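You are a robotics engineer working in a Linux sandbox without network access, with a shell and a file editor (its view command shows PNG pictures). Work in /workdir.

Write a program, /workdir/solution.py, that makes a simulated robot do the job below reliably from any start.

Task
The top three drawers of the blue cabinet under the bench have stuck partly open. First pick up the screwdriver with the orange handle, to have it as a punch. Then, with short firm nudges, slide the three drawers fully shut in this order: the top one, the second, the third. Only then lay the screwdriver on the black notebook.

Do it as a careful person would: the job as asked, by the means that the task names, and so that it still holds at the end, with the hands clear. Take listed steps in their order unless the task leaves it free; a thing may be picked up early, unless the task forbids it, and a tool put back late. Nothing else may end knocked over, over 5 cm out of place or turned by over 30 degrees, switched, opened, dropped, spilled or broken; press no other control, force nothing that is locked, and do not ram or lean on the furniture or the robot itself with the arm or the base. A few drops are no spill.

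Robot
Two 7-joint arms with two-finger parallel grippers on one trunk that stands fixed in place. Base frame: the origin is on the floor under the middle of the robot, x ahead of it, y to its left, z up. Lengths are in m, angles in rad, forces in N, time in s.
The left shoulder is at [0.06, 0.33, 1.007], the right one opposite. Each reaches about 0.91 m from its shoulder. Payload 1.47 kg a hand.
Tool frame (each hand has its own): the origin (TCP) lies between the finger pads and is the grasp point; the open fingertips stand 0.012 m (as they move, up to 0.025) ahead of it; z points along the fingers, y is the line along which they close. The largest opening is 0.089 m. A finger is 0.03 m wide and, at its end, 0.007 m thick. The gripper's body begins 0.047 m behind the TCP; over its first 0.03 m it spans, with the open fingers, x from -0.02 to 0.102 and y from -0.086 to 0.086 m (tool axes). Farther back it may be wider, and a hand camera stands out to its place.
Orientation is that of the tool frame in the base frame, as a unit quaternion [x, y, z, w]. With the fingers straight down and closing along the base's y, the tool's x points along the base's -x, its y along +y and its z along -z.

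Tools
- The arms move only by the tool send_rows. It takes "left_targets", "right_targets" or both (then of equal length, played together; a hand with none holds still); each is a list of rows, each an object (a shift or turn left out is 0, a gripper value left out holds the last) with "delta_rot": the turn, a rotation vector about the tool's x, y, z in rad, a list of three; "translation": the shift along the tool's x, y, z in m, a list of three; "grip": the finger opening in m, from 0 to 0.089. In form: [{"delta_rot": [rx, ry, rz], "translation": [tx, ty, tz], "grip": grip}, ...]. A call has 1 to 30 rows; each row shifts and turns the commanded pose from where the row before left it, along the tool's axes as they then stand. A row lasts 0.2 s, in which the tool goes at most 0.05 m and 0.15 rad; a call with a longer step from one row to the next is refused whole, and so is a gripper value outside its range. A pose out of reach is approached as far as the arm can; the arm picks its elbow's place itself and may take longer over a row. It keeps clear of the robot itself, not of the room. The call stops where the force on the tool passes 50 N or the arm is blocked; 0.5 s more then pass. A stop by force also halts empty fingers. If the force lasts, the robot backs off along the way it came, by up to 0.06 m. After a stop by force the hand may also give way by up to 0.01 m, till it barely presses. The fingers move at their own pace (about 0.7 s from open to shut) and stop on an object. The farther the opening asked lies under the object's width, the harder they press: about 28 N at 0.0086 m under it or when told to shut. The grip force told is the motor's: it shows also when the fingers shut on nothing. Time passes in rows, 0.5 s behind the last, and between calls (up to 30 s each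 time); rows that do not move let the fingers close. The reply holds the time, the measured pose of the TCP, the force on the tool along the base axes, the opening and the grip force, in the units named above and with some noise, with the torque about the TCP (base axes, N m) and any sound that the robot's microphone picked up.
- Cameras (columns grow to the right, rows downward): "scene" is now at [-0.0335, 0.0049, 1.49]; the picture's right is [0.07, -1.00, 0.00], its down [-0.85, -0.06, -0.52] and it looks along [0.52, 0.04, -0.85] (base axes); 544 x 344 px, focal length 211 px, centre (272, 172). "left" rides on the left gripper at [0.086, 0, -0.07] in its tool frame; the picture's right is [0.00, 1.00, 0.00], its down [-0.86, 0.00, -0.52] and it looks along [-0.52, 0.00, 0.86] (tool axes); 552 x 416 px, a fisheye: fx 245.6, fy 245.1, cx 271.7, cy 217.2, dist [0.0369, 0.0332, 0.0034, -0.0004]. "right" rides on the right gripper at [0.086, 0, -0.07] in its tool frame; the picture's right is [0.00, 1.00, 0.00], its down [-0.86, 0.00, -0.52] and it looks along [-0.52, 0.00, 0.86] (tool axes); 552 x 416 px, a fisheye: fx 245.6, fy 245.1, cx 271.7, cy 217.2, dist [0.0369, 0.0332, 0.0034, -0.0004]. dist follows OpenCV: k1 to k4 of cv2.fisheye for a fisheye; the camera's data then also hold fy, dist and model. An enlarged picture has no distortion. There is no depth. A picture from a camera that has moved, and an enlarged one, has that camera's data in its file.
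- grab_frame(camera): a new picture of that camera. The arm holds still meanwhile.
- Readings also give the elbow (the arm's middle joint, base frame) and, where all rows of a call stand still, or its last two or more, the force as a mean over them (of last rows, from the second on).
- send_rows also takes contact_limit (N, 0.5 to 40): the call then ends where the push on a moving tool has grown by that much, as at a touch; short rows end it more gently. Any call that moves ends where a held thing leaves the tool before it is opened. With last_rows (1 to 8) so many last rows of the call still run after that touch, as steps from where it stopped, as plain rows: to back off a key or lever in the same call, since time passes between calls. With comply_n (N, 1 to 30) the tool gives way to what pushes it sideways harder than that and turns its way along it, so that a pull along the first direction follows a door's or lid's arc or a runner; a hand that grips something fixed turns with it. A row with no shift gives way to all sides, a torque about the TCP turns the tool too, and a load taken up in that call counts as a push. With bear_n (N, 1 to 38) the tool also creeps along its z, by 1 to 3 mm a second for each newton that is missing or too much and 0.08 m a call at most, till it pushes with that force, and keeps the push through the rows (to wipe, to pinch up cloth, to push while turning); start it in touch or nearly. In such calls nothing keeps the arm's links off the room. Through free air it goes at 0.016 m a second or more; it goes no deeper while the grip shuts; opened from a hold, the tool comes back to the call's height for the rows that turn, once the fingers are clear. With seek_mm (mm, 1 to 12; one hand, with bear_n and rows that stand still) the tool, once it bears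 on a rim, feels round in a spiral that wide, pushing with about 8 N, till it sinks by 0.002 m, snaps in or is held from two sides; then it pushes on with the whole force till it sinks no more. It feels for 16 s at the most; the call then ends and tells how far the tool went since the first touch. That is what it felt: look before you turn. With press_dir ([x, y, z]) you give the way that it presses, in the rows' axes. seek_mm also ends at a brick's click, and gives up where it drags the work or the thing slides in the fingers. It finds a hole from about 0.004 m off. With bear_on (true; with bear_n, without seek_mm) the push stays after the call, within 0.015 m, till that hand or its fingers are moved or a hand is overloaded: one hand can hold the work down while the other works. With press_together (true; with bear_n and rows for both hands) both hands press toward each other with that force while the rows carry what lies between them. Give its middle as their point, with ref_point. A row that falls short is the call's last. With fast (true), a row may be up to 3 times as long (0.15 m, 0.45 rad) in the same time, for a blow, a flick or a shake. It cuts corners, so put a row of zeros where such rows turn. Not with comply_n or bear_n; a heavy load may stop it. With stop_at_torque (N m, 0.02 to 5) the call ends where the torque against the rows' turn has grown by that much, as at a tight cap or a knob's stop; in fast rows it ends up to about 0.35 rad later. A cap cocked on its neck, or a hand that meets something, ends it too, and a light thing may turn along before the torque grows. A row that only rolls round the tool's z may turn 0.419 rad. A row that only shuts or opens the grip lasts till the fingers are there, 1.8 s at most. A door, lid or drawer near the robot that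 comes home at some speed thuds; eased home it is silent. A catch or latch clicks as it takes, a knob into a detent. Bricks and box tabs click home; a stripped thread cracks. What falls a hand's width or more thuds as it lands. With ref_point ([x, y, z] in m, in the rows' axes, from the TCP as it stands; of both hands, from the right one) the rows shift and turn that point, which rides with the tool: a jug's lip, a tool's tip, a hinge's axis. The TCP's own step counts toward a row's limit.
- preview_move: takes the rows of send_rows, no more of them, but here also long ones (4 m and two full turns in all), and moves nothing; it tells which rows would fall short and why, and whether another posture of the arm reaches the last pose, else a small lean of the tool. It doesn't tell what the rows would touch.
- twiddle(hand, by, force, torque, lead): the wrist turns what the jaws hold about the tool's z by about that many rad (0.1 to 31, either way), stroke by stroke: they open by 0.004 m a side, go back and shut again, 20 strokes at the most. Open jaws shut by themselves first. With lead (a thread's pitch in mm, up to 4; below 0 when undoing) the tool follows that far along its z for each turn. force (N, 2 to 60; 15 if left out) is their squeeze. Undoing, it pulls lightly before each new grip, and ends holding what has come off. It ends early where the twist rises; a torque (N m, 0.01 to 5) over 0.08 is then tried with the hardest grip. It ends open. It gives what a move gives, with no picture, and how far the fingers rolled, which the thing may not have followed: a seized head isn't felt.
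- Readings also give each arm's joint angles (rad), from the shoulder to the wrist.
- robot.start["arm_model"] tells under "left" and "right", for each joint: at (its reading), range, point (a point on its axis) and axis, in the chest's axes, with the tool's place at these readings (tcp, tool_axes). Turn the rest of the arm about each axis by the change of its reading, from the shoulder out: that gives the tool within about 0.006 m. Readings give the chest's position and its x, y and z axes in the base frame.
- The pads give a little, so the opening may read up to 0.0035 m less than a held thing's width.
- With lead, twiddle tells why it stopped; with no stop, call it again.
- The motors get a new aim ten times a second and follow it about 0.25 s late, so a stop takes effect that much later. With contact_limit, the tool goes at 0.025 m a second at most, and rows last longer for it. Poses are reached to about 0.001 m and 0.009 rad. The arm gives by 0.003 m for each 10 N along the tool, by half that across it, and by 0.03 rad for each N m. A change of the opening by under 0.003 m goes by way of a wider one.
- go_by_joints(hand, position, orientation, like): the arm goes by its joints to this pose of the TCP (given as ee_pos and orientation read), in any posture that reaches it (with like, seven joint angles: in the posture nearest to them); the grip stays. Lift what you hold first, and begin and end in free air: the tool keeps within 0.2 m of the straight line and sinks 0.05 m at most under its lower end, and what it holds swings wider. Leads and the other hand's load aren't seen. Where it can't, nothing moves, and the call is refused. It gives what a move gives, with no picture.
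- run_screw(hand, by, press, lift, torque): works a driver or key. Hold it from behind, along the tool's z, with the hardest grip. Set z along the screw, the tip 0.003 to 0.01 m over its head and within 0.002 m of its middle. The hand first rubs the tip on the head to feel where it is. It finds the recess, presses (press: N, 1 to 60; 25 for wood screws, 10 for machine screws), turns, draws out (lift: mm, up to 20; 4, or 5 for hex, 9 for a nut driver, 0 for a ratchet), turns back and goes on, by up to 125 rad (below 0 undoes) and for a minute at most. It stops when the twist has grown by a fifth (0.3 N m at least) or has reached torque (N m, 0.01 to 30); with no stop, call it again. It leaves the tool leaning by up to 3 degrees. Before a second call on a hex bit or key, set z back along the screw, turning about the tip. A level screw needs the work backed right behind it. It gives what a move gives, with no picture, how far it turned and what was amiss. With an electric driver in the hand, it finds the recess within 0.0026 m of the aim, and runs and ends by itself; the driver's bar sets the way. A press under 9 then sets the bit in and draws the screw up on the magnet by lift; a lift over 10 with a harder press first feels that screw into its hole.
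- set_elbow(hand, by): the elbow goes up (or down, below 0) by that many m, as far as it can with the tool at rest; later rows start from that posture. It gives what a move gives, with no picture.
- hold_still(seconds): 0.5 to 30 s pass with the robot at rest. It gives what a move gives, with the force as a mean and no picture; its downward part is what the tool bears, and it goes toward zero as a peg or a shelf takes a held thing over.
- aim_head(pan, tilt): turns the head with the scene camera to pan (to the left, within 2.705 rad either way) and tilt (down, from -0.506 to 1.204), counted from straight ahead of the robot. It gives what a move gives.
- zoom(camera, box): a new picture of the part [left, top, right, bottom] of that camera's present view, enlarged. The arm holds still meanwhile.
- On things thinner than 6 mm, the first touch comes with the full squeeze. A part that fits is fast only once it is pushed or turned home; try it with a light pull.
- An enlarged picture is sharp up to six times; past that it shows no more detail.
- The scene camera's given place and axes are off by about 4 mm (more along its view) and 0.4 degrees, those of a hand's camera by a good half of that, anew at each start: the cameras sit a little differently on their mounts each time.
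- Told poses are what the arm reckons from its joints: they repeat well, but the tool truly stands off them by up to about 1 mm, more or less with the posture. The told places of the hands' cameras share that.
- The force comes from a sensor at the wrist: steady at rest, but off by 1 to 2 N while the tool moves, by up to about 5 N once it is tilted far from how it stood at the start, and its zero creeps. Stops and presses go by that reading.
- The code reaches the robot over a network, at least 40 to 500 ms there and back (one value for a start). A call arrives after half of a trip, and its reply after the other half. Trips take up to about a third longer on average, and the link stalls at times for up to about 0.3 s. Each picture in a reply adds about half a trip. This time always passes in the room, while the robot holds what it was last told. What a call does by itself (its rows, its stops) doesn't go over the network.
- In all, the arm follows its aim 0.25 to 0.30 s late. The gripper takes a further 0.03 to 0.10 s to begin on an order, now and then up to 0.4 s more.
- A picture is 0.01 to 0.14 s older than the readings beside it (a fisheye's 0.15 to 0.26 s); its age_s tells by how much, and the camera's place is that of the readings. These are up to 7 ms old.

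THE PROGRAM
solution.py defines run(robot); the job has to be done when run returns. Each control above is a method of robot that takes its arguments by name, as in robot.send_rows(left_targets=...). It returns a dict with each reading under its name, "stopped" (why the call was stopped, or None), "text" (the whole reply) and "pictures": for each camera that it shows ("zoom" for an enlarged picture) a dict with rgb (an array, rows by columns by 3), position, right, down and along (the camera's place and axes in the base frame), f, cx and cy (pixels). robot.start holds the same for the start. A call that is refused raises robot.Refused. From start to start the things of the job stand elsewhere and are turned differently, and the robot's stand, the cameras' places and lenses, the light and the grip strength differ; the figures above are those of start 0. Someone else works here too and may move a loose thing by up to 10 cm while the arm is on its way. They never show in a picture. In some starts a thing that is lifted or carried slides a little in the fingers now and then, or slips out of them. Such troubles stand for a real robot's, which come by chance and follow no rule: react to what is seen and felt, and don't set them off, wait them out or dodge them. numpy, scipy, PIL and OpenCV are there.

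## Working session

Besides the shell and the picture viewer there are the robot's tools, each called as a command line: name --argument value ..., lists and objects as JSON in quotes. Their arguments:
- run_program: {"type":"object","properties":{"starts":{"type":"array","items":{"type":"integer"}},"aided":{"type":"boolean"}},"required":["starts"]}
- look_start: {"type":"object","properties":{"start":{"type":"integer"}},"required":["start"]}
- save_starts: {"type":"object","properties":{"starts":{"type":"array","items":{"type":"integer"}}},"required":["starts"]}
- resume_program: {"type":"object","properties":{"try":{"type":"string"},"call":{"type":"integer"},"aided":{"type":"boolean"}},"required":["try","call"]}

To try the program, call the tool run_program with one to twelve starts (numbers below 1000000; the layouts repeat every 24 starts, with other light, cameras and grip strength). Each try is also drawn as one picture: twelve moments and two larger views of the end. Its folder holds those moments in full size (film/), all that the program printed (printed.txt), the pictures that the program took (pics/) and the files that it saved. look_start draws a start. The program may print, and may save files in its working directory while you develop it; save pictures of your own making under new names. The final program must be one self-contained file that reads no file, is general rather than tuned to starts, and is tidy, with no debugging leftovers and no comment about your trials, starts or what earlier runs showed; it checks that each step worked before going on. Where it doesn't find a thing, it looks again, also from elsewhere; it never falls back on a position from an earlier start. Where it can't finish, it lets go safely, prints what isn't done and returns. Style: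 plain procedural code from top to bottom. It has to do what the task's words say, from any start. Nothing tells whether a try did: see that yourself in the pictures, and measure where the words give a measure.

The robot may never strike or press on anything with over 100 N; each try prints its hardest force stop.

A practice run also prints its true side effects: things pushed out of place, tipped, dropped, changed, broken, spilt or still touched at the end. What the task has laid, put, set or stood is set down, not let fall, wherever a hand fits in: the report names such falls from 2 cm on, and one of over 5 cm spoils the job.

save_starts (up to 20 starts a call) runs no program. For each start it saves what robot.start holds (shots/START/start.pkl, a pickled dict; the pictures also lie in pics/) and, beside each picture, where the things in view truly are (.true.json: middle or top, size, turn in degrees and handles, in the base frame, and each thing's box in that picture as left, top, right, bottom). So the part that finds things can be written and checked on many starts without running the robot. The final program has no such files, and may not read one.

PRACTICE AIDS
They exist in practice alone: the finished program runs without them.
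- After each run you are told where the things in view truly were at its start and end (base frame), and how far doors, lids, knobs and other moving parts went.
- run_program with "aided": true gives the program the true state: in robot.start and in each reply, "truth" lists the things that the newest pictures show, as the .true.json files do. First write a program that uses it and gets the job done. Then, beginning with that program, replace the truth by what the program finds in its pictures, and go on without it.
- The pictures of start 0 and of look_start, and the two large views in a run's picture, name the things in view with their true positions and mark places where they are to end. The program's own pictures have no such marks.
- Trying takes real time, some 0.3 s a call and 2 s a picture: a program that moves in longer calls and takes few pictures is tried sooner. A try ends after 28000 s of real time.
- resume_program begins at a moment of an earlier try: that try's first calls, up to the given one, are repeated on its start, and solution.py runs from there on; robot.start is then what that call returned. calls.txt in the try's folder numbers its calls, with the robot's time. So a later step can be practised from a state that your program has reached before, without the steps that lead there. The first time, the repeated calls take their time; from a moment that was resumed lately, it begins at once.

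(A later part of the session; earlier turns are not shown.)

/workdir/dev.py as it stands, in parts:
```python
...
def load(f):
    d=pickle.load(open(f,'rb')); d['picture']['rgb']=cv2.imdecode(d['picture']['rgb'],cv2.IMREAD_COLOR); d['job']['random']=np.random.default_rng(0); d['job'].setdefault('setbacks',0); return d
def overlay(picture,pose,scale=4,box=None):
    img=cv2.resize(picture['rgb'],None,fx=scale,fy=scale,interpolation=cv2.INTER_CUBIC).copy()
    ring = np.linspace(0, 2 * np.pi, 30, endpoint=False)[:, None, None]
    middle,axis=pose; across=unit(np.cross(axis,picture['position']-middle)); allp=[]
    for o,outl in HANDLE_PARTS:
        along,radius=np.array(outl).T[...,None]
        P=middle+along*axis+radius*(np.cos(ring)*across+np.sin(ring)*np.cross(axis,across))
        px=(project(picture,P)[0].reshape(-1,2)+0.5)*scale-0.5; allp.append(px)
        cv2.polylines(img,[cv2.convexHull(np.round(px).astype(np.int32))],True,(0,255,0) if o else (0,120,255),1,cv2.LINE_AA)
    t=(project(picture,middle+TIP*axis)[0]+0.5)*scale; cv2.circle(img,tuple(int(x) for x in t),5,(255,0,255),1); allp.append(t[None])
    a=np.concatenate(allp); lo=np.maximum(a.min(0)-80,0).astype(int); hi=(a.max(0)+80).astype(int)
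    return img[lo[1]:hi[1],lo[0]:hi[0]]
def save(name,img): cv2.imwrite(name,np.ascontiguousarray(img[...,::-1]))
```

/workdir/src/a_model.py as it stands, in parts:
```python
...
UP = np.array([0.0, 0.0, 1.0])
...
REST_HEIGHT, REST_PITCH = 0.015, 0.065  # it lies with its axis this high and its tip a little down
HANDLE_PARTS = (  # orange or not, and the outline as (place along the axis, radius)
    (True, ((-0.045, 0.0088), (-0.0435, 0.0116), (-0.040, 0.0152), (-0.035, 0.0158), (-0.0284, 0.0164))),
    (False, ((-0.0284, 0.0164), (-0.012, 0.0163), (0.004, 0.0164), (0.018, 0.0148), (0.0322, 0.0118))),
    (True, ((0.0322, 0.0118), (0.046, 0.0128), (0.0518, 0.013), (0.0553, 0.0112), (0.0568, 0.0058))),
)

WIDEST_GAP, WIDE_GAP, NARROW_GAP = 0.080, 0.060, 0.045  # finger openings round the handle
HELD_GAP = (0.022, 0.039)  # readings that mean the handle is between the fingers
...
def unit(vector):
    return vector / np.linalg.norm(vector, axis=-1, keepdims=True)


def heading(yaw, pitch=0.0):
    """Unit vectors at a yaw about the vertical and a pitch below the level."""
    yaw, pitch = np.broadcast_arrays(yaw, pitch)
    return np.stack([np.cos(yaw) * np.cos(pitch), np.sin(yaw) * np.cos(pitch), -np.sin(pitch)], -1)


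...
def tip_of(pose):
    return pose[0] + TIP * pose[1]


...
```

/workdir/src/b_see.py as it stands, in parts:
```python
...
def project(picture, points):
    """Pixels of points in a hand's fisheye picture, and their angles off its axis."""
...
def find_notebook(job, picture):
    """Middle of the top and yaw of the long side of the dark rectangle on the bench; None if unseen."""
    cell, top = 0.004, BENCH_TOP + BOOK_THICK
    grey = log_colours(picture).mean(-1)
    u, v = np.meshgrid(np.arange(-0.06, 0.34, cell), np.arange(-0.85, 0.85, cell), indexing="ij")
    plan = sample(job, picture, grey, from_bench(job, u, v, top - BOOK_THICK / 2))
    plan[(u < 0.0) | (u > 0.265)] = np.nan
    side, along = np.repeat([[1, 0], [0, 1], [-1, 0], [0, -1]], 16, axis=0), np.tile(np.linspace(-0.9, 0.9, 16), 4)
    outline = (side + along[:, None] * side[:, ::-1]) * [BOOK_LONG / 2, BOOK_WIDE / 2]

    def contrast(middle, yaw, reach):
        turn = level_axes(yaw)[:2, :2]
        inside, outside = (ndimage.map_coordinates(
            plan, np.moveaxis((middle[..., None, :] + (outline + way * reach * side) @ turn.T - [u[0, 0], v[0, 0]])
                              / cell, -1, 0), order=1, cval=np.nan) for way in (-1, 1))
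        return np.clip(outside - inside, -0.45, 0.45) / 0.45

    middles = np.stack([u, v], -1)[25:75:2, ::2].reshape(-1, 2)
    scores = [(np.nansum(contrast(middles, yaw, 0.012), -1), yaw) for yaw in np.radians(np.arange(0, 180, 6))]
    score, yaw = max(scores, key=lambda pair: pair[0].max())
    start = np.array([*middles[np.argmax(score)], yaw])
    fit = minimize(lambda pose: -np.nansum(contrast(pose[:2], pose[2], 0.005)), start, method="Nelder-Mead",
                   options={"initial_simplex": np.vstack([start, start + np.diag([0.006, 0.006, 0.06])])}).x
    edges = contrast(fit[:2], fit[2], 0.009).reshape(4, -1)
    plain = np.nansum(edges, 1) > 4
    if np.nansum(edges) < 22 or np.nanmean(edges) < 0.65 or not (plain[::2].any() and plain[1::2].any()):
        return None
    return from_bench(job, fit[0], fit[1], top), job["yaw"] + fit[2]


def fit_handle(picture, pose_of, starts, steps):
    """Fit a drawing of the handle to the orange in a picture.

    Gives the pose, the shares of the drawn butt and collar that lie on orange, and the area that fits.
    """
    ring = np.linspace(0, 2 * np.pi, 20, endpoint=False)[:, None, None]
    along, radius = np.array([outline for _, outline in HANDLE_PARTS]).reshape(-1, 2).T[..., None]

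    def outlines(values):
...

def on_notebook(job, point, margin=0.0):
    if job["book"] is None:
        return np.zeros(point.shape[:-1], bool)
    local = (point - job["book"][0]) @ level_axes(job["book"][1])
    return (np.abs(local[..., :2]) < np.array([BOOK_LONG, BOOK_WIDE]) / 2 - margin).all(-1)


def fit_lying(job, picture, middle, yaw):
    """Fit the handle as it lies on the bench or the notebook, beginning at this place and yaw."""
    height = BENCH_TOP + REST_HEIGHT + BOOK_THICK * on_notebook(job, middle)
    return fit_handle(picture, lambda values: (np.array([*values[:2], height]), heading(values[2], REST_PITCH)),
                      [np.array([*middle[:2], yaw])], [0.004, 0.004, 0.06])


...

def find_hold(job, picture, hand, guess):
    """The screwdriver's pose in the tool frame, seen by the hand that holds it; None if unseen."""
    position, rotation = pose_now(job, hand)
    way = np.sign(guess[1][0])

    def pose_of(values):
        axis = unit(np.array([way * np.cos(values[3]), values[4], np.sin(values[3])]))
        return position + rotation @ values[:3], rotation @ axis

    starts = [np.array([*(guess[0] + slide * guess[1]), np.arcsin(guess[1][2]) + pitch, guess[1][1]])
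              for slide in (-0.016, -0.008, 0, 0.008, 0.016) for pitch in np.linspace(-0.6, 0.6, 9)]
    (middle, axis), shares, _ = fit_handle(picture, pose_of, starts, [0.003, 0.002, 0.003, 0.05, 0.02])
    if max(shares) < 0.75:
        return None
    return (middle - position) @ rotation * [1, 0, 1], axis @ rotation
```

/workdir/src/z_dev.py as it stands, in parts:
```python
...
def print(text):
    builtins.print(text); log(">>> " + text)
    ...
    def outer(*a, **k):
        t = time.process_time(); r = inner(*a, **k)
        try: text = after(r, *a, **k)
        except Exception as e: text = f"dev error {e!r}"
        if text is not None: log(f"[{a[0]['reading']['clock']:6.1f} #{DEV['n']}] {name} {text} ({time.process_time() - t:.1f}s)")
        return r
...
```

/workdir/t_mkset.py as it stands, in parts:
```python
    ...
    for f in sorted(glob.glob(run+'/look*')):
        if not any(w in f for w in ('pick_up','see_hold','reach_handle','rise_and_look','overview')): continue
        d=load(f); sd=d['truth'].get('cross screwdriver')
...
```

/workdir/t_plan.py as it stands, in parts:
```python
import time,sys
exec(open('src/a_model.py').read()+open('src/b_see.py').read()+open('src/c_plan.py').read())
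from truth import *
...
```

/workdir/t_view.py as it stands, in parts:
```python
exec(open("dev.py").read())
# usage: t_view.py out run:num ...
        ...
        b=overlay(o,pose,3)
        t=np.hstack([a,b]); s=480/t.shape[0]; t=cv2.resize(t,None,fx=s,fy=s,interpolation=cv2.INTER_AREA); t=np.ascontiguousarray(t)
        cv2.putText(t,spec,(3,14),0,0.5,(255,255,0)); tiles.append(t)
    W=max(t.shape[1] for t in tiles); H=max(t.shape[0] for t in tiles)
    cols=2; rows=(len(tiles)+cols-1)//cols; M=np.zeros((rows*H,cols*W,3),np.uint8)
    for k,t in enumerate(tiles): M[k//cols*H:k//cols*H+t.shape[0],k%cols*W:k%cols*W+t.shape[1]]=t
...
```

```bash
cd /workdir && cat > t_shape2.py <<'EOF'
from dev import *
import random
S0=pickle.load(open('set.pkl','rb')); random.seed(2); random.shuffle(S0)
data=[]; count={}
for e in S0:
    p,R=e['tool']
    if e['held']:
        if not 0.0312<e['gap']<0.0328: continue
        m,a=e['true']; g,ax,side=p+R@m,R@a,R[:,1]; key=(int(np.sign(a[0])),int(np.degrees(np.arcsin(a[2]))//12))
        if e['who']=='pick_up' or abs(m[1])>0.002: continue
    else:
        if e['who']=='overview' : continue
        g,ax=e['true']; side=unit(np.cross(UP,ax)); key=(e['who'],)
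        if np.linalg.norm(g-e['pic']['position'])>0.3 or project(e['pic'],g)[1]>0.6 or np.linalg.norm(g-p)<0.05: continue
    if count.get(key,0)>=(5 if e['held'] else 8) or count.get((key,e['run']),0)>=2: continue
    count[key]=count.get(key,0)+1; count[(key,e['run'])]=count.get((key,e['run']),0)+1
    data.append((e,e['pic'],g,ax,R,side))
print(len(data),{k:v for k,v in count.items() if not isinstance(k[0],tuple)})
pre=[]
for e,pic,g,ax,R,side in data:
    o=cv2.imdecode(pic['orange'],0).astype(np.float32)/255; P=project(pic,g+np.outer([-0.05,0.06],ax))[0]
    r=0.022*245/np.linalg.norm(g-pic['position'])*1.9; lo=P.min(0)-r; size=np.ptp(P,axis=0)+2*r; scale=280/size.max()
    gain=cv2.warpAffine(2*o-1,np.column_stack([scale*np.eye(2),-scale*lo]),tuple(int(n) for n in size*scale)); pre.append((lo,scale,gain,(gain>0).sum()))
ring=np.linspace(0,2*np.pi,24,endpoint=False)[:,None,None]
def shape(v):
    n,asp=2+v[17]*0.2,1-v[18]*0.02
    v=v*1e-3
    b=np.array([[v[0],v[1]],[v[0]+0.0015,v[2]],[v[0]+0.005,v[3]],[v[0]+0.009,v[4]],[v[5],v[6]]])
    m=np.array([b[-1],[-0.012,v[7]],[0.004,v[8]],[0.018,v[9]],[v[10],v[11]]])
    c=np.array([m[-1],[0.046,v[12]],[v[13]-0.005,v[14]],[v[13]-0.0015,v[15]],[v[13],v[16]]])
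    r=(np.abs(np.cos(ring))**n+np.abs(np.sin(ring))**n)**(-1/n)
    return np.array([b,m,c]),r*np.cos(ring),asp*r*np.sin(ring)
def mis(i,S,off,dy=0,draw=False):
    e,pic,g,ax,R,side=data[i]; lo,scale,gain,n=pre[i]; S,C,Sn=S
    along,radius=S.reshape(-1,2).T[...,None]; g=g+R@off; ax=unit(ax+dy*side)
    px=project(pic,g+along*ax+radius*(C*side+Sn*np.cross(ax,side)))[0].swapaxes(0,1).reshape(3,-1,2)
    canvas=np.zeros(gain.shape,np.uint8)
    for part in np.argsort(-np.abs(along.reshape(3,-1).mean(1)-(pic['position']-g)@ax)):
        cv2.fillConvexPoly(canvas,cv2.convexHull(np.round((px[part]-lo)*scale*16).astype(np.int32)),int(part!=1),shift=4)
    if draw: return np.stack([(gain>0)*255,canvas*255,canvas*255],-1).astype(np.uint8)
    return -cv2.mean(gain,canvas)[0]*cv2.countNonZero(canvas)/n
v=np.array([-45,8.8,11.6,15.2,15.8,-28.4,16.4,16.5,16.6,14.8,32.2,11.8,12.8,56.8,13,11.2,5.8,3,3.])
offs=np.zeros((len(data),4))
def nm(fn,x,step,n): return minimize(fn,x,method='Nelder-Mead',options={'initial_simplex':np.vstack([x,x+np.diag(step)]),'maxfev':n}).x
for it in range(9):
    S=shape(v)
    for i in range(len(data)):
        offs[i]=nm(lambda x:mis(i,S,x[:3]*1e-3,x[3]*0.01),offs[i],np.ones(4)*(1.5 if it==0 else 0.5*(-1)**it),120)
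    print('mean',offs.mean(0)); offs[:,:3]-=offs[:,:3].mean(0)*[1,0,1]
    tot=lambda v:(lambda S:np.mean([mis(i,S,offs[i,:3]*1e-3,offs[i,3]*0.01) for i in range(len(data))]))(shape(v))
    cur=tot(v)
    for step in (0.8,0.4,0.2):
        for k in range(len(v)):
            for sg in (1,-1):
                while True:
                    w=v.copy(); w[k]+=sg*step; t=tot(w)
                    if t<cur-2e-5: v,cur=w,t
                    else: break
    print(it,round(cur,4),v.round(1),offs.std(0),flush=True)
print(shape(v)[0].round(4).tolist())
S=shape(v); M=np.zeros((5*280,10*200,3),np.uint8)
for i in range(min(50,len(data))):
    t=mis(i,S,offs[i,:3]*1e-3,offs[i,3]*0.01,True); c=max((t.shape[1]-200)//2,0); t=t[:280,c:c+200]; M[i//10*280:i//10*280+t.shape[0],i%10*200:i%10*200+t.shape[1]]=t
save('m.png',M)
EOF
time python3 t_shape2.py
```

```text
60 {('reach_handle',): 8, (1, 1): 5, (1, 3): 5, (-1, -2): 5, (-1, -1): 5, (1, 0): 5, ('rise_and_look',): 8, (1, 4): 5, (-1, 2): 2, (1, 2): 5, (-1, -3): 4, (1, 5): 1, (1, -2): 1, (1, -1): 1}
mean [-0.995 -0.392  1.439  0.151]
0 -0.84 [-44.2   8.   10.8  15.2  15.  -28.8  15.6  16.5  18.2  14.8  32.   11.6  12.   56.   12.6  11.4   9.    2.6   3. ] [2.174 1.308 2.415 1.125]
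mean [ 0.031 -0.404 -0.037 -0.057]
1 -0.8502 [-44.2   8.   10.8  15.2  15.  -28.8  15.6  16.5  19.8  14.8  32.   11.6  12.   56.   12.6  11.4   9.    2.6   3. ] [2.182 1.251 2.459 1.057]
mean [ 0.02  -0.413  0.004  0.008]
2 -0.8513 [-44.2   8.   10.8  15.2  15.  -28.8  15.6  16.5  20.6  14.8  32.   11.6  12.   56.   12.6  11.4   9.4   2.6   3. ] [2.18  1.255 2.494 1.067]
mean [ 0.007 -0.41   0.001 -0.051]
3 -0.8524 [-44.2   8.   10.8  15.2  15.  -28.8  15.6  16.5  20.6  14.8  32.   11.6  12.   56.   12.6  11.4   9.4   2.6   3. ] [2.195 1.245 2.512 1.069]
mean [-0.01  -0.396  0.003  0.011]
4 -0.8528 [-44.2   8.   10.8  15.2  15.  -28.8  15.6  16.5  20.6  14.8  32.   11.6  12.   56.   12.6  11.4   9.4   2.6   3. ] [2.21  1.26  2.54  1.082]
mean [ 0.008 -0.397 -0.016 -0.008]
5 -0.8529 [-44.2   8.   10.8  15.2  15.  -28.8  15.6  16.5  20.6  14.8  32.   11.6  12.   56.   12.6  11.4   9.4   2.6   3. ] [2.213 1.257 2.54  1.09 ]
mean [ 0.009 -0.393 -0.007  0.018]
6 -0.8531 [-44.2   8.   10.8  15.2  15.  -28.8  15.6  16.5  20.6  14.8  32.   11.6  12.   56.   12.6  11.4   9.4   2.6   3. ] [2.217 1.253 2.546 1.088]
mean [-0.002 -0.395 -0.006 -0.009]
7 -0.8533 [-44.2   8.   10.8  15.2  15.  -28.8  15.6  16.5  20.6  14.8  32.   11.6  12.   56.   12.6  11.4   9.4   2.6   3. ] [2.215 1.248 2.559 1.05 ]
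mean [-0.003 -0.396 -0.008  0.026]
8 -0.8528 [-44.2   8.   10.8  15.2  15.  -28.8  15.6  16.5  20.6  14.8  32.   11.6  12.   56.   12.6  11.4   9.4   2.6   3. ] [2.222 1.242 2.563 1.082]
[[[-0.0442, 0.008], [-0.0427, 0.0108], [-0.0392, 0.0152], [-0.0352, 0.015], [-0.0288, 0.0156]], [[-0.0288, 0.0156], [-0.012, 0.0165], [0.004, 0.0206], [0.018, 0.0148], [0.032, 0.0116]], [[0.032, 0.0116], [0.046, 0.012], [0.051, 0.0126], [0.0545, 0.0114], [0.056, 0.0094]]]
real	0m24.398s
user	0m24.316s
sys	0m0.116s
```

View /workdir/m.png

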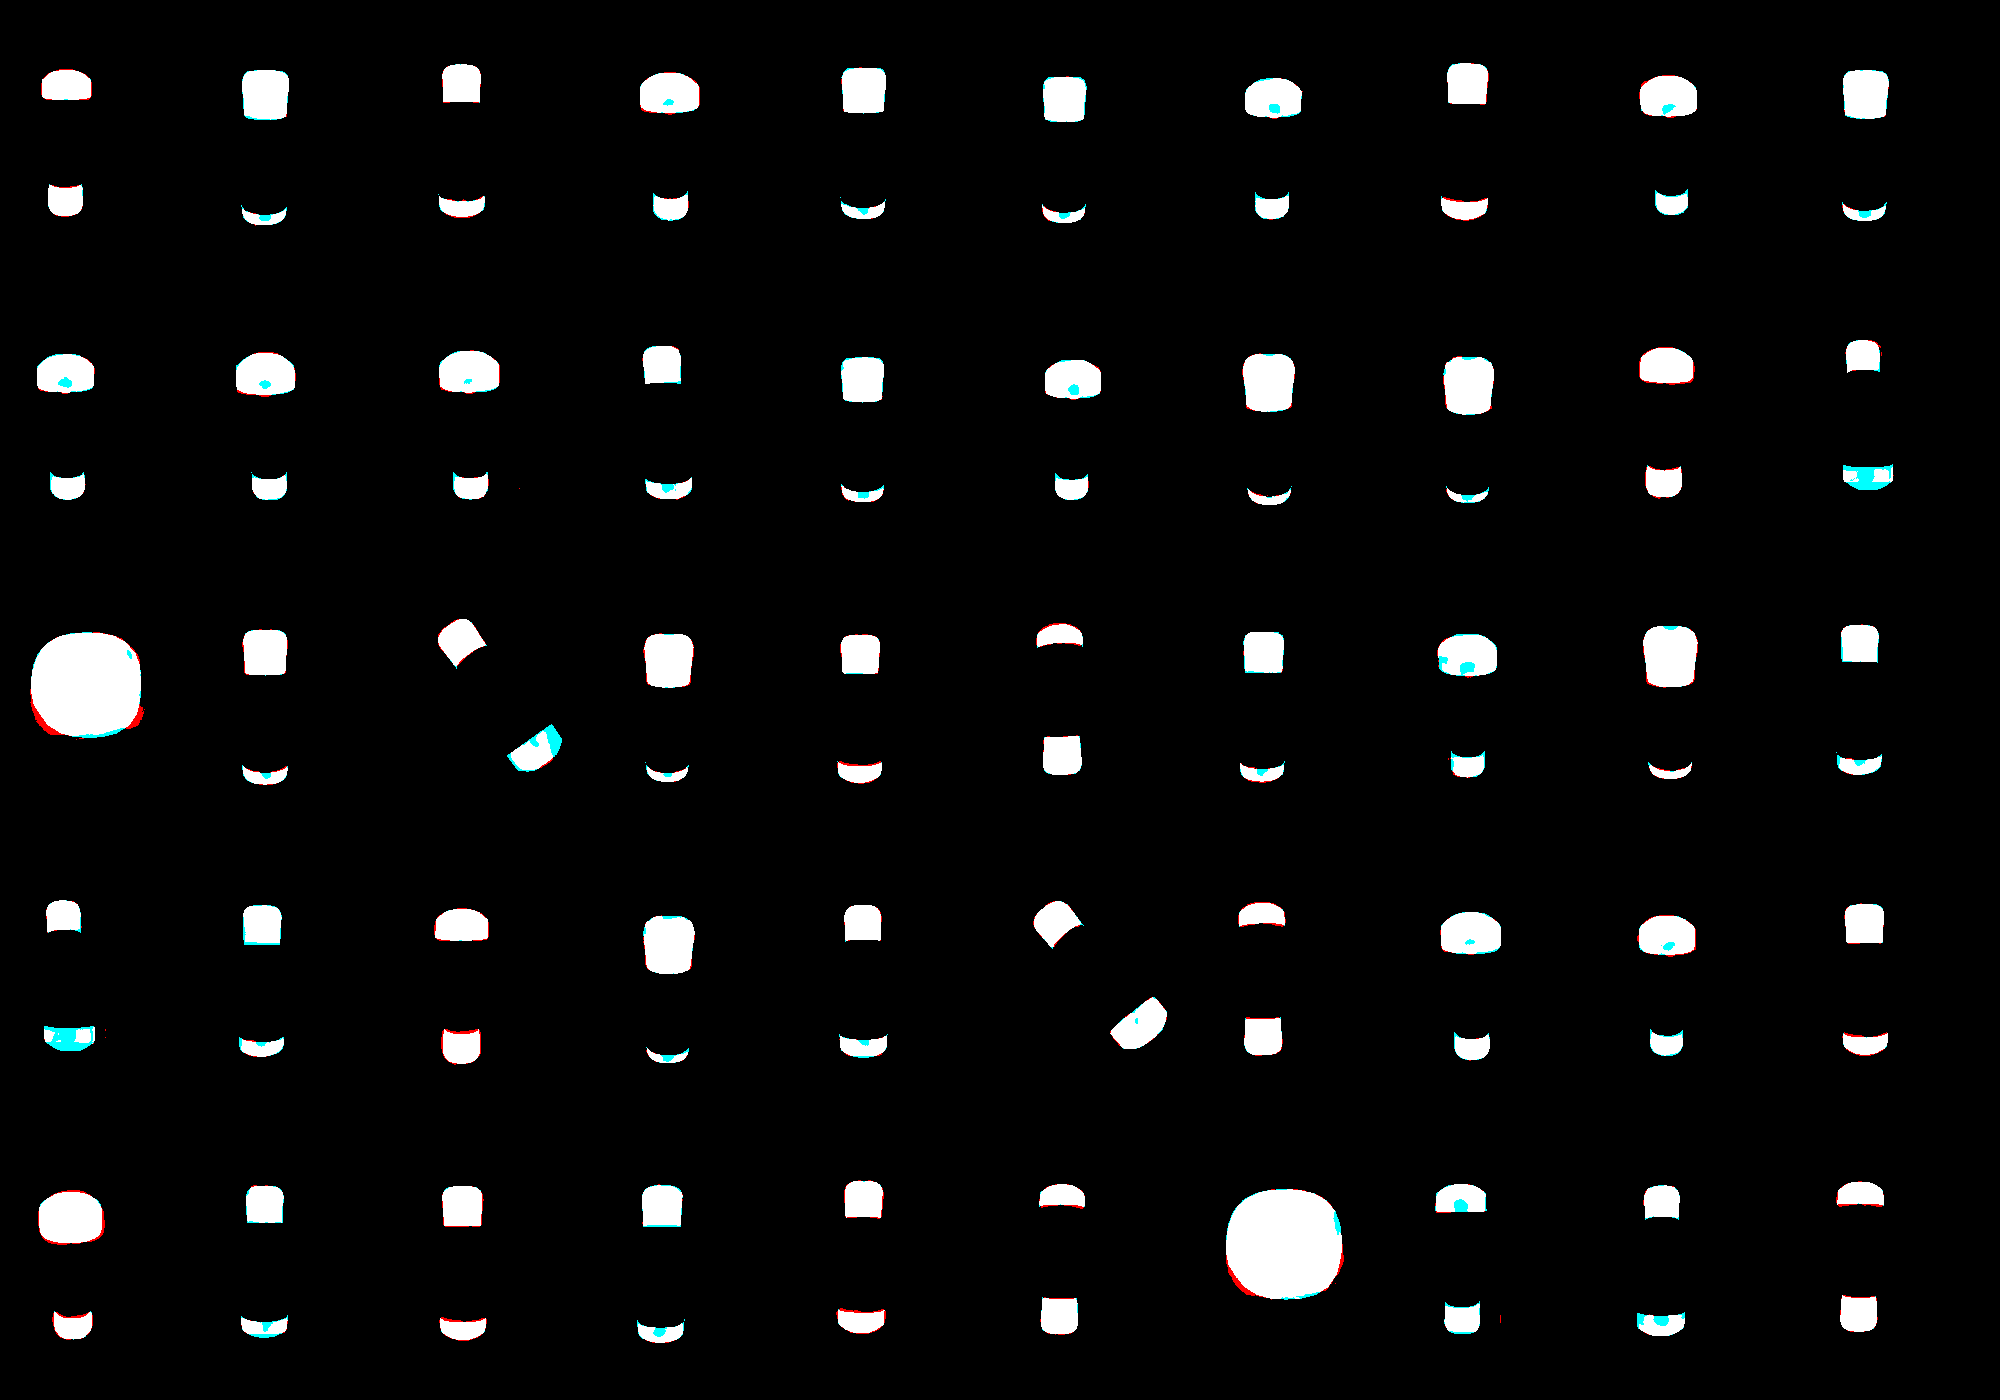

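```bash
cd /workdir && cp -r src src_old && python3 - <<'EOF'
import re
a=open('src/a_model.py').read()
old=a[a.index('HANDLE_PARTS = ('):a.index('WIDEST_GAP, WIDE_GAP')]
new='''HANDLE_PARTS = (  # orange or not, and the outline as (place along the axis, half width)
    (True, ((-0.0442, 0.008), (-0.0427, 0.011), (-0.0392, 0.0148), (-0.035, 0.0153), (-0.0288, 0.0156))),
    (False, ((-0.0288, 0.0156), (-0.012, 0.0165), (0.004, 0.017), (0.018, 0.0148), (0.032, 0.0116))),
    (True, ((0.032, 0.0116), (0.046, 0.012), (0.051, 0.0126), (0.0545, 0.0114), (0.056, 0.0094))),
)
HANDLE_SQUARE, HANDLE_FLAT = 2.55, 0.94  # its section is a superellipse: the exponent, and height over width

'''
open('src/a_model.py','w').write(a.replace(old,new))
b=open('src/b_see.py').read()
old=b[b.index('def fit_handle'):b.index('def on_notebook')]
new='''def fit_handle(picture, pose_of, top, starts, steps, doubt=lambda values: 0.0):
    """Fit a drawing of the handle, with a flat side toward `top`, to the orange in a picture.

    Gives the pose, the shares of the drawn butt and collar that lie on orange, and the area that fits.
    """
    ring = heading(np.linspace(0, 2 * np.pi, 24, endpoint=False))[:, :2]
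    ring = ring / np.linalg.norm(ring, HANDLE_SQUARE, axis=1, keepdims=True) * [1, HANDLE_FLAT]
    along, half_width = np.array([outline for _, outline in HANDLE_PARTS]).reshape(-1, 2).T[..., None]

    def outlines(values):
        middle, axis = pose_of(values)
        across = unit(np.cross(top, axis))
        points = middle + along * axis + half_width * (ring @ [across, np.cross(axis, across)])[:, None]
        pixels = project(picture, points)[0].swapaxes(0, 1).reshape(len(HANDLE_PARTS), -1, 2)
        distances = np.abs(along.reshape(len(HANDLE_PARTS), -1).mean(1) - (picture["position"] - middle) @ axis)
        return pixels, np.argsort(-distances)

    corners = np.concatenate([outlines(start)[0].reshape(-1, 2) for start in starts])
    size = np.ptp(corners, axis=0)
    low, scale = corners.min(0) - 0.2 * size.max(), 300 / size.max()
    shape = tuple(int(n) for n in (size + 0.4 * size.max()) * scale)
    gain = cv2.warpAffine(2 * orangeness(picture).astype(np.float32) - 1,
                          np.column_stack([scale * np.eye(2), -scale * low]), shape)
    orange = max((gain > 0).sum(), 1)

    def drawing(values):
        pixels, far_to_near = outlines(values)
        canvas = np.zeros(gain.shape, np.uint8)
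        for part in far_to_near:
            hull = cv2.convexHull(np.round(np.clip((pixels[part] - low) * scale, -2000, 2000) * 16).astype(np.int32))
            cv2.fillConvexPoly(canvas, hull, int(part + 1) * HANDLE_PARTS[part][0], shift=4)
        return canvas

    def misfit(values):
        canvas = drawing(values)
        return doubt(values) - cv2.mean(gain, canvas)[0] * cv2.countNonZero(canvas) / orange

    def descend(start, reach):
        simplex = np.vstack([start, start + reach * np.diag(steps)])
        return minimize(misfit, start, method="Nelder-Mead",
                        options={"initial_simplex": simplex, "xatol": 2e-4, "fatol": 1e-3, "maxfev": 300}).x

    best = descend(min((descend(start, 1) for start in sorted(starts, key=misfit)[:3]), key=misfit), -0.5)
    canvas = drawing(best)
    shares = [(gain[canvas == label] > 0).sum() / max((canvas == label).sum(), 1) for label in (1, 3)]
    return pose_of(best), shares, gain[canvas > 0].sum() / scale ** 2


'''
b=b.replace(old,new)
b=b.replace('''heading(values[2], REST_PITCH)),
                      [np.array''','''heading(values[2], REST_PITCH)), UP,
                      [np.array''')
old=b[b.index('def find_hold'):]
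new='''def find_hold(job, picture, hand, guess):
    """The screwdriver's pose in the tool frame, seen by the hand that holds it; None if unseen.

    The handle may slide along the pads and turn about them, but it stays square to them and about as deep.
    """
    position, rotation = pose_now(job, hand)
    way = np.sign(guess[1][0])

    def pose_of(values):
        axis = unit(np.array([way * np.cos(values[3]), values[4], np.sin(values[3])]))
        return position + rotation @ values[:3], rotation @ axis

    def doubt(values):
        return WEIGHT * np.log1p((((values - expected) / SPREAD) ** 2).sum())

    expected = np.array([*guess[0], np.arcsin(guess[1][2]), 0.0])
    starts = [expected + [*(slide * guess[1]), pitch, 0.0]
              for slide in (-0.016, -0.008, 0, 0.008, 0.016) for pitch in np.linspace(-0.6, 0.6, 9)]
    (middle, axis), shares, _ = fit_handle(picture, pose_of, rotation[:, 2], starts,
                                           [0.003, 0.002, 0.003, 0.05, 0.02], doubt)
    if max(shares) < 0.75:
        return None
    return (middle - position) @ rotation * [1, 0, 1], axis @ rotation


'''
open('src/b_see.py','w').write(b.replace(old,new))
EOF
cat > t_chainhold.py <<'EOF'
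import sys,pickle,multiprocessing as mp,os
os.environ['OMP_NUM_THREADS']='1'; os.environ['OPENBLAS_NUM_THREADS']='1'
src=sys.argv[1]
exec(''.join(open(f'/workdir/{src}/{n}.py').read() for n in ('a_model','b_see')))
cv2.setNumThreads(1)
np.set_printoptions(precision=1,suppress=True,linewidth=190)
if len(sys.argv)>2: exec(sys.argv[2])
S=[e for e in pickle.load(open('set.pkl','rb')) if e['held']]
orangeness=lambda pic: cv2.imdecode(pic['orange'],0).astype(np.float32)/255
pose_now=lambda job,hand: job['tool']
runs={}
for e in S: runs.setdefault(e['run'],[]).append(e)
def chain(es):
    out=[]; hold=None; rng=np.random.default_rng(len(es)); k=0
    for e in es:
        m,a=e['true']; way=np.sign(a[0]); p,R=e['tool']; k+=1
        if abs(m[1])>0.01: continue
        if e['who']=='pick_up':
            guess=((m+rng.normal(size=3)*0.0015)*[1,0,1],unit(a*[1,0,1])); bias=np.zeros(3); first=guess
        elif hold is None or np.sign(hold[1][0])!=way: continue
        else:
            guess=(hold[0]-bias,hold[1])
            if e['gap']<0.022: continue
        r=find_hold(e,e['pic'],e['hand'],guess)
        if r is None: out.append((e['name'],way,np.degrees(np.arcsin(a[2])),None)); continue
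        if e['who']=='pick_up':
            bias=np.clip((R@(m-r[0]))[2],-0.007,0.007)*R[2]*[1,0,1]
        hold=(r[0]+bias,r[1]); d=tip_of(hold)-tip_of((m,a))
        out.append((e['name'],way,np.degrees(np.arcsin(a[2])),np.array([d@a*1000,d@np.cross(a,[0,way,0])*1000,d[1]*1000,np.degrees(np.arcsin(r[1][2])-np.arcsin(a[2])),*((hold[0]-m)*1000)[[0,2]]])))
    return out
if __name__=='__main__':
    keys=list(runs)
    if os.environ.get('SUB'): keys=[k for k in keys if k[5:8] in ('028','029') or k[5:] in ('016_start16','016_start6','019_start17','019_start9','019_start4','017_start4')]
    with mp.get_context('fork').Pool(2) as P: res=sum(P.map(chain,[runs[k] for k in keys],1),[])
    pickle.dump(res,open('res.pkl','wb'))
    print('none',[r[0] for r in res if r[3] is None]); res=[r for r in res if r[3] is not None]
    print('cols: tip along, across, side, pitch, mid x, mid z')
    for way in (1,-1):
        for lo,hi in ((-60,-18),(-18,10),(10,25),(25,40),(40,70)):
            E=np.array([r[3] for r in res if r[1]==way and lo<r[2]<=hi])
            if len(E): print(way,(lo,hi),len(E),'mean',E.mean(0),'rms',np.sqrt((E**2).mean(0)),'max',np.abs(E).max(0))
    bad=[r for r in res if np.abs(r[3][:3]).max()>12]
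    print(len(bad),'bad of',len(res)); seen={}
    for r in bad:
        k=r[0][:6]; seen[k]=seen.get(k,0)+1
        if seen[k]<=2: print('  ',r[0],int(r[1]),round(r[2]),r[3])
EOF
time SUB=1 python3 t_chainhold.py src_old; time SUB=1 python3 t_chainhold.py src 'WEIGHT=0;SPREAD=np.ones(5)'; time SUB=1 python3 t_chainhold.py src 'WEIGHT=0.02;SPREAD=np.array([0.006,0.004,0.003,0.15,0.015])'
```

```text
none []
cols: tip along, across, side, pitch, mid x, mid z
1 (-60, -18) 1 mean [-0.3 -4.8 -5.4 -1.6 -0.3 -0.3] rms [0.3 4.8 5.4 1.6 0.3 0.3] max [0.3 4.8 5.4 1.6 0.3 0.3]
1 (-18, 10) 56 mean [-2.4  2.7 -0.6  0.5 -2.3  1.3] rms [3.  7.  2.8 1.9 3.  2.2] max [ 7.4 20.2 10.2  5.2  7.4  6.2]
1 (10, 25) 171 mean [-0.6 -0.3 -0.8 -0.4 -0.6  0.6] rms [2.4 7.1 3.3 2.7 2.3 1.3] max [ 5.2 25.1 11.5  9.   5.4  3.6]
1 (25, 40) 59 mean [-0.8  1.2 -0.5  0.5 -0.5 -0.6] rms [1.4 3.2 1.5 1.2 1.  1.3] max [3.3 7.5 3.4 2.8 2.7 2.6]
1 (40, 70) 30 mean [-6.7 -3.3  3.  -4.9 -5.5  3.1] rms [24.2 49.6  8.1  8.7 19.3  9.7] max [124.1 192.2  30.6  27.   81.3  42.5]
-1 (-60, -18) 56 mean [-11.9   5.9  -2.3   2.4  -0.3   5.9] rms [54.6 46.2 17.2 19.7  6.4 26.2] max [300.6 257.6 100.7 103.8  30.8 145.6]
-1 (-18, 10) 100 mean [ 1.3 -1.8  0.3 -1.  -1.4  0.7] rms [3.  2.9 2.7 1.3 3.1 1.1] max [6.9 7.1 6.4 3.5 6.9 3.2]
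-1 (10, 25) 18 mean [ 0.1  1.6 -3.4  0.4  0.1  0.6] rms [2.  2.  3.5 0.7 1.7 1.3] max [4.1 4.4 5.  1.3 3.9 2.7]
-1 (25, 40) 28 mean [-8.2 31.8 12.2  9.6  5.7  2.1] rms [10.1 39.3 17.1 11.8  6.9  3.3] max [18.4 68.4 32.3 20.2 11.3  8.1]
65 bad of 519
   016/16/006_pick_up -1 32 [-6.8 32.8 -3.6 11.9  3.  -1.6]
   016/6/007_pick_up 1 11 [ -1.8 -21.2  -4.1  -8.   -0.4   0.7]
   016/6/008_see_hold 1 11 [ -2.3 -20.5  -2.7  -7.9  -1.    1.1]
   017/4/022_see_hold 1 50 [ -0.9 -14.3   2.2  -6.4  -2.6   2.2]
   019/4/002_pick_up 1 45 [-124.1  192.2   30.6   -1.1  -67.    31.1]
   019/4/003_pick_up 1 44 [-46.1 162.1  30.4  27.  -81.3  42.5]
   019/9/002_pick_up -1 -39 [-19.1 -34.1 -27.8 -28.1 -24.8  23.6]
   019/9/003_pick_up -1 -39 [-275.3  225.2 -100.7  100.1  -30.8  128.6]
   029/40/006_see_hold -1 33 [-11.   39.2   0.5  12.3   9.1   0.6]
   029/40/007_see_hold -1 33 [-10.1  37.7   7.5  11.5   8.8   1.5]
   029/42/012_see_hold 1 5 [-7.4 18.6  0.3  4.6 -7.4  5.2]
   029/42/016_see_hold 1 4 [-6.7 20.2 -2.   5.2 -6.4  5.6]
   029/47/017_see_hold 1 16 [-4.4 12.2 -0.3  3.4 -4.8  1.6]
none []
cols: tip along, across, side, pitch, mid x, mid z
1 (-60, -18) 1 mean [-0.4 -2.6  0.4 -0.7 -0.6 -0.5] rms [0.4 2.6 0.4 0.7 0.6 0.5] max [0.4 2.6 0.4 0.7 0.6 0.5]
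1 (-18, 10) 56 mean [-2.   3.4 -0.5  0.8 -2.   1.2] rms [2.7 7.4 2.7 2.  2.7 2.1] max [ 7.8 21.9  9.9  5.7  7.6  6. ]
1 (10, 25) 171 mean [-0.1  0.4 -0.9 -0.2 -0.2  0.9] rms [2.3 7.1 3.4 2.6 2.3 1.4] max [ 4.8 22.9 11.8  8.3  5.2  3.9]
1 (25, 40) 59 mean [-0.8  3.3 -0.6  1.3 -0.4 -0.6] rms [1.3 4.1 1.5 1.6 1.  1.1] max [3.  7.7 2.9 3.2 2.8 2.5]
1 (40, 70) 30 mean [-7.8  3.   4.3 -4.2 -7.5  4.8] rms [28.  61.6 14.3  6.8 27.4 17.7] max [131.6 269.5  75.7  15.1 125.9  89.9]
-1 (-60, -18) 56 mean [-13.9   9.6  -1.4   4.7  -0.6   5.9] rms [57.2 48.8 11.8 20.8  8.6 27.7] max [304.  254.8  58.8 111.2  46.2 150.5]
-1 (-18, 10) 100 mean [-0.5  2.9  0.2  0.8  0.4  0.7] rms [2.7 3.4 2.7 1.1 2.8 1.2] max [6.  7.  6.1 2.5 6.  3.6]
-1 (10, 25) 18 mean [-2.4  3.5 -3.5  1.   2.5  0.1] rms [3.2 3.7 3.7 1.1 3.1 1.2] max [7.2 5.9 4.9 2.  6.8 2.1]
-1 (25, 40) 28 mean [-11.4  34.    0.6  10.8   8.    0.6] rms [14.  45.1  2.9 14.3  9.1  3.5] max [32.1 93.2  9.7 29.4 18.1  8.5]
65 bad of 519
   016/6/007_pick_up 1 11 [ -1.4 -20.7  -3.5  -7.8  -0.1   0.7]
   016/6/008_see_hold 1 11 [ -2.1 -19.5  -2.3  -7.7  -0.9   1.4]
   017/4/022_see_hold 1 50 [ -0.5 -14.9   0.7  -6.7  -2.4   2.7]
   019/4/002_pick_up 1 45 [-131.6  269.5   75.7    2.7 -125.9   89.9]
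   019/4/003_pick_up 1 44 [-78.7 181.8  15.2  12.9 -81.7  35.1]
   019/9/002_pick_up -1 -39 [-109.3 -110.   -58.8   -8.7  -46.2   -3.3]
   019/9/003_pick_up -1 -39 [-280.2  234.8  -54.7  107.6  -38.   150.5]
   029/40/005_see_hold -1 32 [-6.  14.1  0.9  5.   4.8 -2.6]
   029/40/006_see_hold -1 33 [-8.4 16.3  0.1  5.5  7.1 -3.1]
   029/42/012_see_hold 1 5 [-7.8 20.6  0.7  5.3 -7.6  5.4]
   029/42/015_see_hold 1 5 [-5.1 13.2 -0.2  3.  -5.3  4.5]
   029/47/008_see_hold 1 17 [-4.4 12.3 -2.8  3.3 -4.9  1.8]
   029/47/015_see_hold 1 16 [-3.9 12.2 -0.2  3.5 -4.1  1.4]
none []
cols: tip along, across, side, pitch, mid x, mid z
1 (-60, -18) 1 mean [-0.  -3.5 -4.8 -0.8 -0.5 -1.2] rms [0.  3.5 4.8 0.8 0.5 1.2] max [0.  3.5 4.8 0.8 0.5 1.2]
1 (-18, 10) 56 mean [-1.9  2.9 -0.6  0.7 -1.8  0.8] rms [2.5 6.5 2.7 1.8 2.5 1.7] max [ 6.8 18.9 10.5  5.1  6.8  5.8]
1 (10, 25) 171 mean [-0.2  0.4 -1.3 -0.2 -0.2  0.8] rms [2.3 7.  3.6 2.5 2.3 1.3] max [ 4.7 22.8 11.6  8.1  5.1  3. ]
1 (25, 40) 59 mean [-0.8  3.3 -0.7  1.3 -0.5 -0.5] rms [1.3 4.2 1.6 1.6 1.  1.1] max [3.  8.3 3.8 3.3 2.9 2.2]
1 (40, 70) 30 mean [-7.1 -2.4  6.4 -3.7 -4.2  2.4] rms [28.2 44.7 17.4  9.5 14.1  6.5] max [148.7 193.3  73.8  37.3  63.3  25.5]
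-1 (-60, -18) 56 mean [-11.9  10.2  -3.6   3.7  -0.2   5.4] rms [51.6 43.8 22.3 18.9  7.3 23.5] max [292.7 237.2 153.2 110.3  37.7 122.9]
-1 (-18, 10) 100 mean [-0.5  2.5  0.3  0.8  0.4  0.4] rms [2.7 3.1 2.5 1.  2.8 0.9] max [6.2 6.3 6.1 2.3 6.2 2.7]
-1 (10, 25) 18 mean [-2.4  3.2 -4.8  1.   2.4 -0.2] rms [3.  3.3 4.9 1.1 2.8 1.1] max [6.4 5.3 6.2 1.9 5.9 2.2]
-1 (25, 40) 28 mean [-10.9  34.4  -1.6  11.2   7.6  -0. ] rms [12.6 42.1  2.7 13.6  8.6  2. ] max [21.8 69.6  5.9 22.1 14.1  3.7]
61 bad of 519
   016/6/007_pick_up 1 11 [ -1.7 -17.7  -3.9  -6.7  -0.8   0.7]
   016/6/008_see_hold 1 11 [ -2.6 -19.3 -11.6  -7.2  -1.    0.3]
   019/4/002_pick_up 1 45 [-148.7  193.3   73.8    0.6  -63.3   25.5]
   019/4/003_pick_up 1 44 [-39.9 117.3  58.   37.3 -42.9  23.9]
   019/9/002_pick_up -1 -39 [-39.7 -48.9 -56.6 -42.8 -34.2  28.2]
   019/9/003_pick_up -1 -39 [-248.4  217.9 -153.2   76.   -37.7  122. ]
   029/40/004_pick_up -1 33 [-6.4 14.9 -5.9  5.3  5.  -2.6]
   029/40/005_see_hold -1 32 [-9.3 28.9 -1.7 10.   6.6 -2.4]
   029/42/016_see_hold 1 4 [-6.1 18.8 -0.4  5.1 -5.8  4.5]
   029/42/017_see_hold 1 5 [-6.8 18.7  0.7  4.9 -6.6  4.8]
   029/51/032_see_hold -1 -36 [-1.1 14.   3.5  5.8  1.3 -1.3]
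real	0m39.392s
user	1m14.848s
sys	0m0.518s

real	0m38.684s
user	1m14.124s
sys	0m0.484s

real	0m40.822s
user	1m17.600s
sys	0m0.532s
```

```bash
cd /workdir && python3 - <<'EOF'
import pickle,numpy as np
np.set_printoptions(precision=1,suppress=True,linewidth=190)
res=[r for r in pickle.load(open('res.pkl','rb')) if r[3] is not None]
by={}
for r in res: by.setdefault((r[0][:r[0].rindex('/')],int(r[1])),[]).append(r)
for k,v in by.items():
    E=np.array([r[3] for r in v]); print(k,len(v),round(np.median([r[2] for r in v])),'med',np.median(E,0),'sd',E.std(0))
EOF
sed -i 's/^exec(open("dev.py").read())$/exec(open("dev.py").read()); WEIGHT=0.02;SPREAD=np.array([0.006,0.004,0.003,0.15,0.015])/' t_view.py
sed -i 's/cols=2; rows/cols=int(__import__("os").environ.get("COLS",2)); rows/; s/s=480\/t.shape\[0\]/s=int(__import__("os").environ.get("H",480))\/t.shape[0]/' t_view.py
COLS=4 H=900 python3 t_view.py m.png 029_start42:16 029_start42:21 016_start6:8 029_start47:15
```

```text
('016/16', -1) 8 32 med [-2.4  1.1 -0.7  0.4  2.2 -1.1] sd [0.8 2.7 1.2 1.  0.7 0.3]
('016/16', 1) 18 32 med [-1.5  5.1 -0.1  2.1 -0.8 -1.4] sd [0.8 2.7 1.  1.1 0.6 0.8]
('016/6', -1) 3 -36 med [ 0.9  0.4 -0.5  0.2 -0.6 -0.7] sd [0.2 0.9 2.2 0.3 0.1 0.1]
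('016/6', 1) 17 17 med [ -0.7 -17.8  -1.2  -6.8   0.3   1.4] sd [0.8 2.6 3.7 0.7 0.9 0.8]
('017/4', 1) 19 25 med [ 0.1  1.7  0.4  0.3 -0.1  0.4] sd [0.4 3.6 1.5 1.5 0.8 0.7]
('019/17', -1) 22 2 med [-0.2  3.7  2.2  1.4 -0.1  0. ] sd [1.1 2.  2.4 0.6 1.2 0.6]
('019/4', 1) 25 54 med [ -1.8 -19.3   3.2  -7.2  -0.    0.6] sd [29.6 48.8 17.5  9.5 14.6  6.6]
('019/9', -1) 8 -42 med [-0.1 -5.1  7.8 -1.9 -0.5 -0.2] sd [115.6 104.7  53.8  46.8  15.1  51.9]
('019/9', 1) 18 11 med [ -3.9  -3.2 -10.2  -1.6  -3.7   0.5] sd [1.1 3.6 1.1 1.  1.3 1.1]
('028/24', 1) 15 18 med [-1.2  3.7 -0.6  0.9 -1.5  0.6] sd [0.3 2.9 0.9 0.9 0.4 0.7]
('028/25', 1) 15 32 med [ 0.5  3.5 -2.1  1.1  0.3  0.4] sd [0.3 1.8 1.6 0.7 0.2 0.5]
('028/26', -1) 15 1 med [ 3.   2.2 -3.   0.7 -3.   0.7] sd [1.2 1.5 1.9 0.6 1.2 0.5]
('028/27', -1) 3 -36 med [-0.4  2.3 -2.7  0.8  0.3  0.2] sd [0.6 0.6 1.2 0.4 0.8 0. ]
('028/27', 1) 15 34 med [-1.1  0.9 -0.4  0.6 -0.5 -1.3] sd [0.4 1.5 0.7 0.6 0.5 0.5]
('028/28', 1) 15 18 med [1.4 2.7 2.2 0.6 1.5 0.6] sd [0.5 2.  1.  0.8 0.5 1.2]
('028/29', 1) 16 19 med [ 0.9  2.1 -2.5  0.8  0.9  0. ] sd [0.5 1.6 1.2 0.6 0.6 0.7]
('028/30', -1) 3 -36 med [-0.9  3.8 -2.5  1.4  0.5  0.6] sd [0.5 1.2 0.3 0.4 0.5 0.3]
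('028/31', 1) 15 18 med [1.2 0.9 1.4 0.3 0.9 0.7] sd [0.4 1.6 1.2 0.5 0.5 0.4]
('028/32', -1) 15 -12 med [ 1.2  0.2  1.6 -0.1 -1.4  0.9] sd [1.2 1.4 1.2 0.7 1.3 0.7]
('028/33', 1) 15 4 med [-0.8  1.6 -0.1  0.4 -0.9  0.1] sd [0.9 2.6 1.  0.7 0.9 1.1]
('028/34', 1) 15 17 med [ 1.3 -0.2 -1.2 -0.   1.1  0.7] sd [0.8 3.3 1.1 1.1 0.8 0.4]
('028/36', -1) 15 3 med [-5.   3.8 -1.5  1.3  5.   0.4] sd [0.9 1.2 1.6 0.4 0.9 0.6]
('029/30', -1) 18 18 med [-1.7  3.2 -5.   1.   1.7  0.3] sd [0.7 1.  1.4 0.5 0.7 0.8]
('029/35', 1) 15 20 med [-0.2  5.2 -0.8  1.7 -0.1  0.4] sd [1.2 3.3 1.3 1.2 1.1 0.5]
('029/37', -1) 15 -13 med [ 1.6  4.   0.3  0.7 -1.9  1.2] sd [1.1 0.8 1.5 0.5 1.3 0.8]
('029/38', 1) 15 3 med [-0.8  0.8 -0.2  0.5 -0.8 -0. ] sd [0.8 2.3 1.5 0.7 0.8 0.6]
('029/38', -1) 3 -11 med [-2.5  2.8 -1.9  1.   2.3  0.4] sd [0.6 0.5 0.9 0.4 0.7 0.5]
('029/39', 1) 15 17 med [3.7 1.4 1.1 0.2 3.4 2. ] sd [0.5 2.7 0.9 0.7 0.7 0.6]
('029/40', -1) 20 32 med [-14.2  49.1  -2.1  16.2  10.   -0.6] sd [ 3.6 14.5  2.1  4.5  1.9  2.2]
('029/40', 1) 4 4 med [-2.6 -0.9 -1.2 -0.5 -2.6  0.6] sd [0.8 2.5 1.1 0.6 0.8 0.9]
('029/42', 1) 19 5 med [-2.4  6.1  0.7  1.6 -2.5  1.3] sd [2.1 6.8 1.8 1.7 2.1 2.1]
('029/42', -1) 3 4 med [-1.7  1.2  4.1  0.5  1.6 -0.4] sd [0.6 0.6 0.5 0.3 0.6 0.5]
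('029/43', 1) 16 23 med [-2.5  3.5 -2.   1.1 -2.4 -0.5] sd [0.7 2.8 1.5 1.  0.6 0.6]
('029/46', -1) 15 -12 med [-2.2  0.9  0.5  0.4  2.3 -0.4] sd [0.5 1.4 0.8 0.6 0.6 0.6]
('029/47', 1) 15 17 med [-3.9  8.9 -2.2  2.3 -4.3  1.7] sd [1.3 3.6 1.1 1.  1.5 0.8]
('029/51', -1) 18 -24 med [-1.2  1.8  0.8  0.9  1.2  0.2] sd [0.6 3.3 1.9 1.3 0.6 0.6]
('029/54', -1) 18 -28 med [-4.5  3.8  0.3  1.6  4.2  1.7] sd [0.7 2.2 2.3 0.8 0.8 1.4]
```

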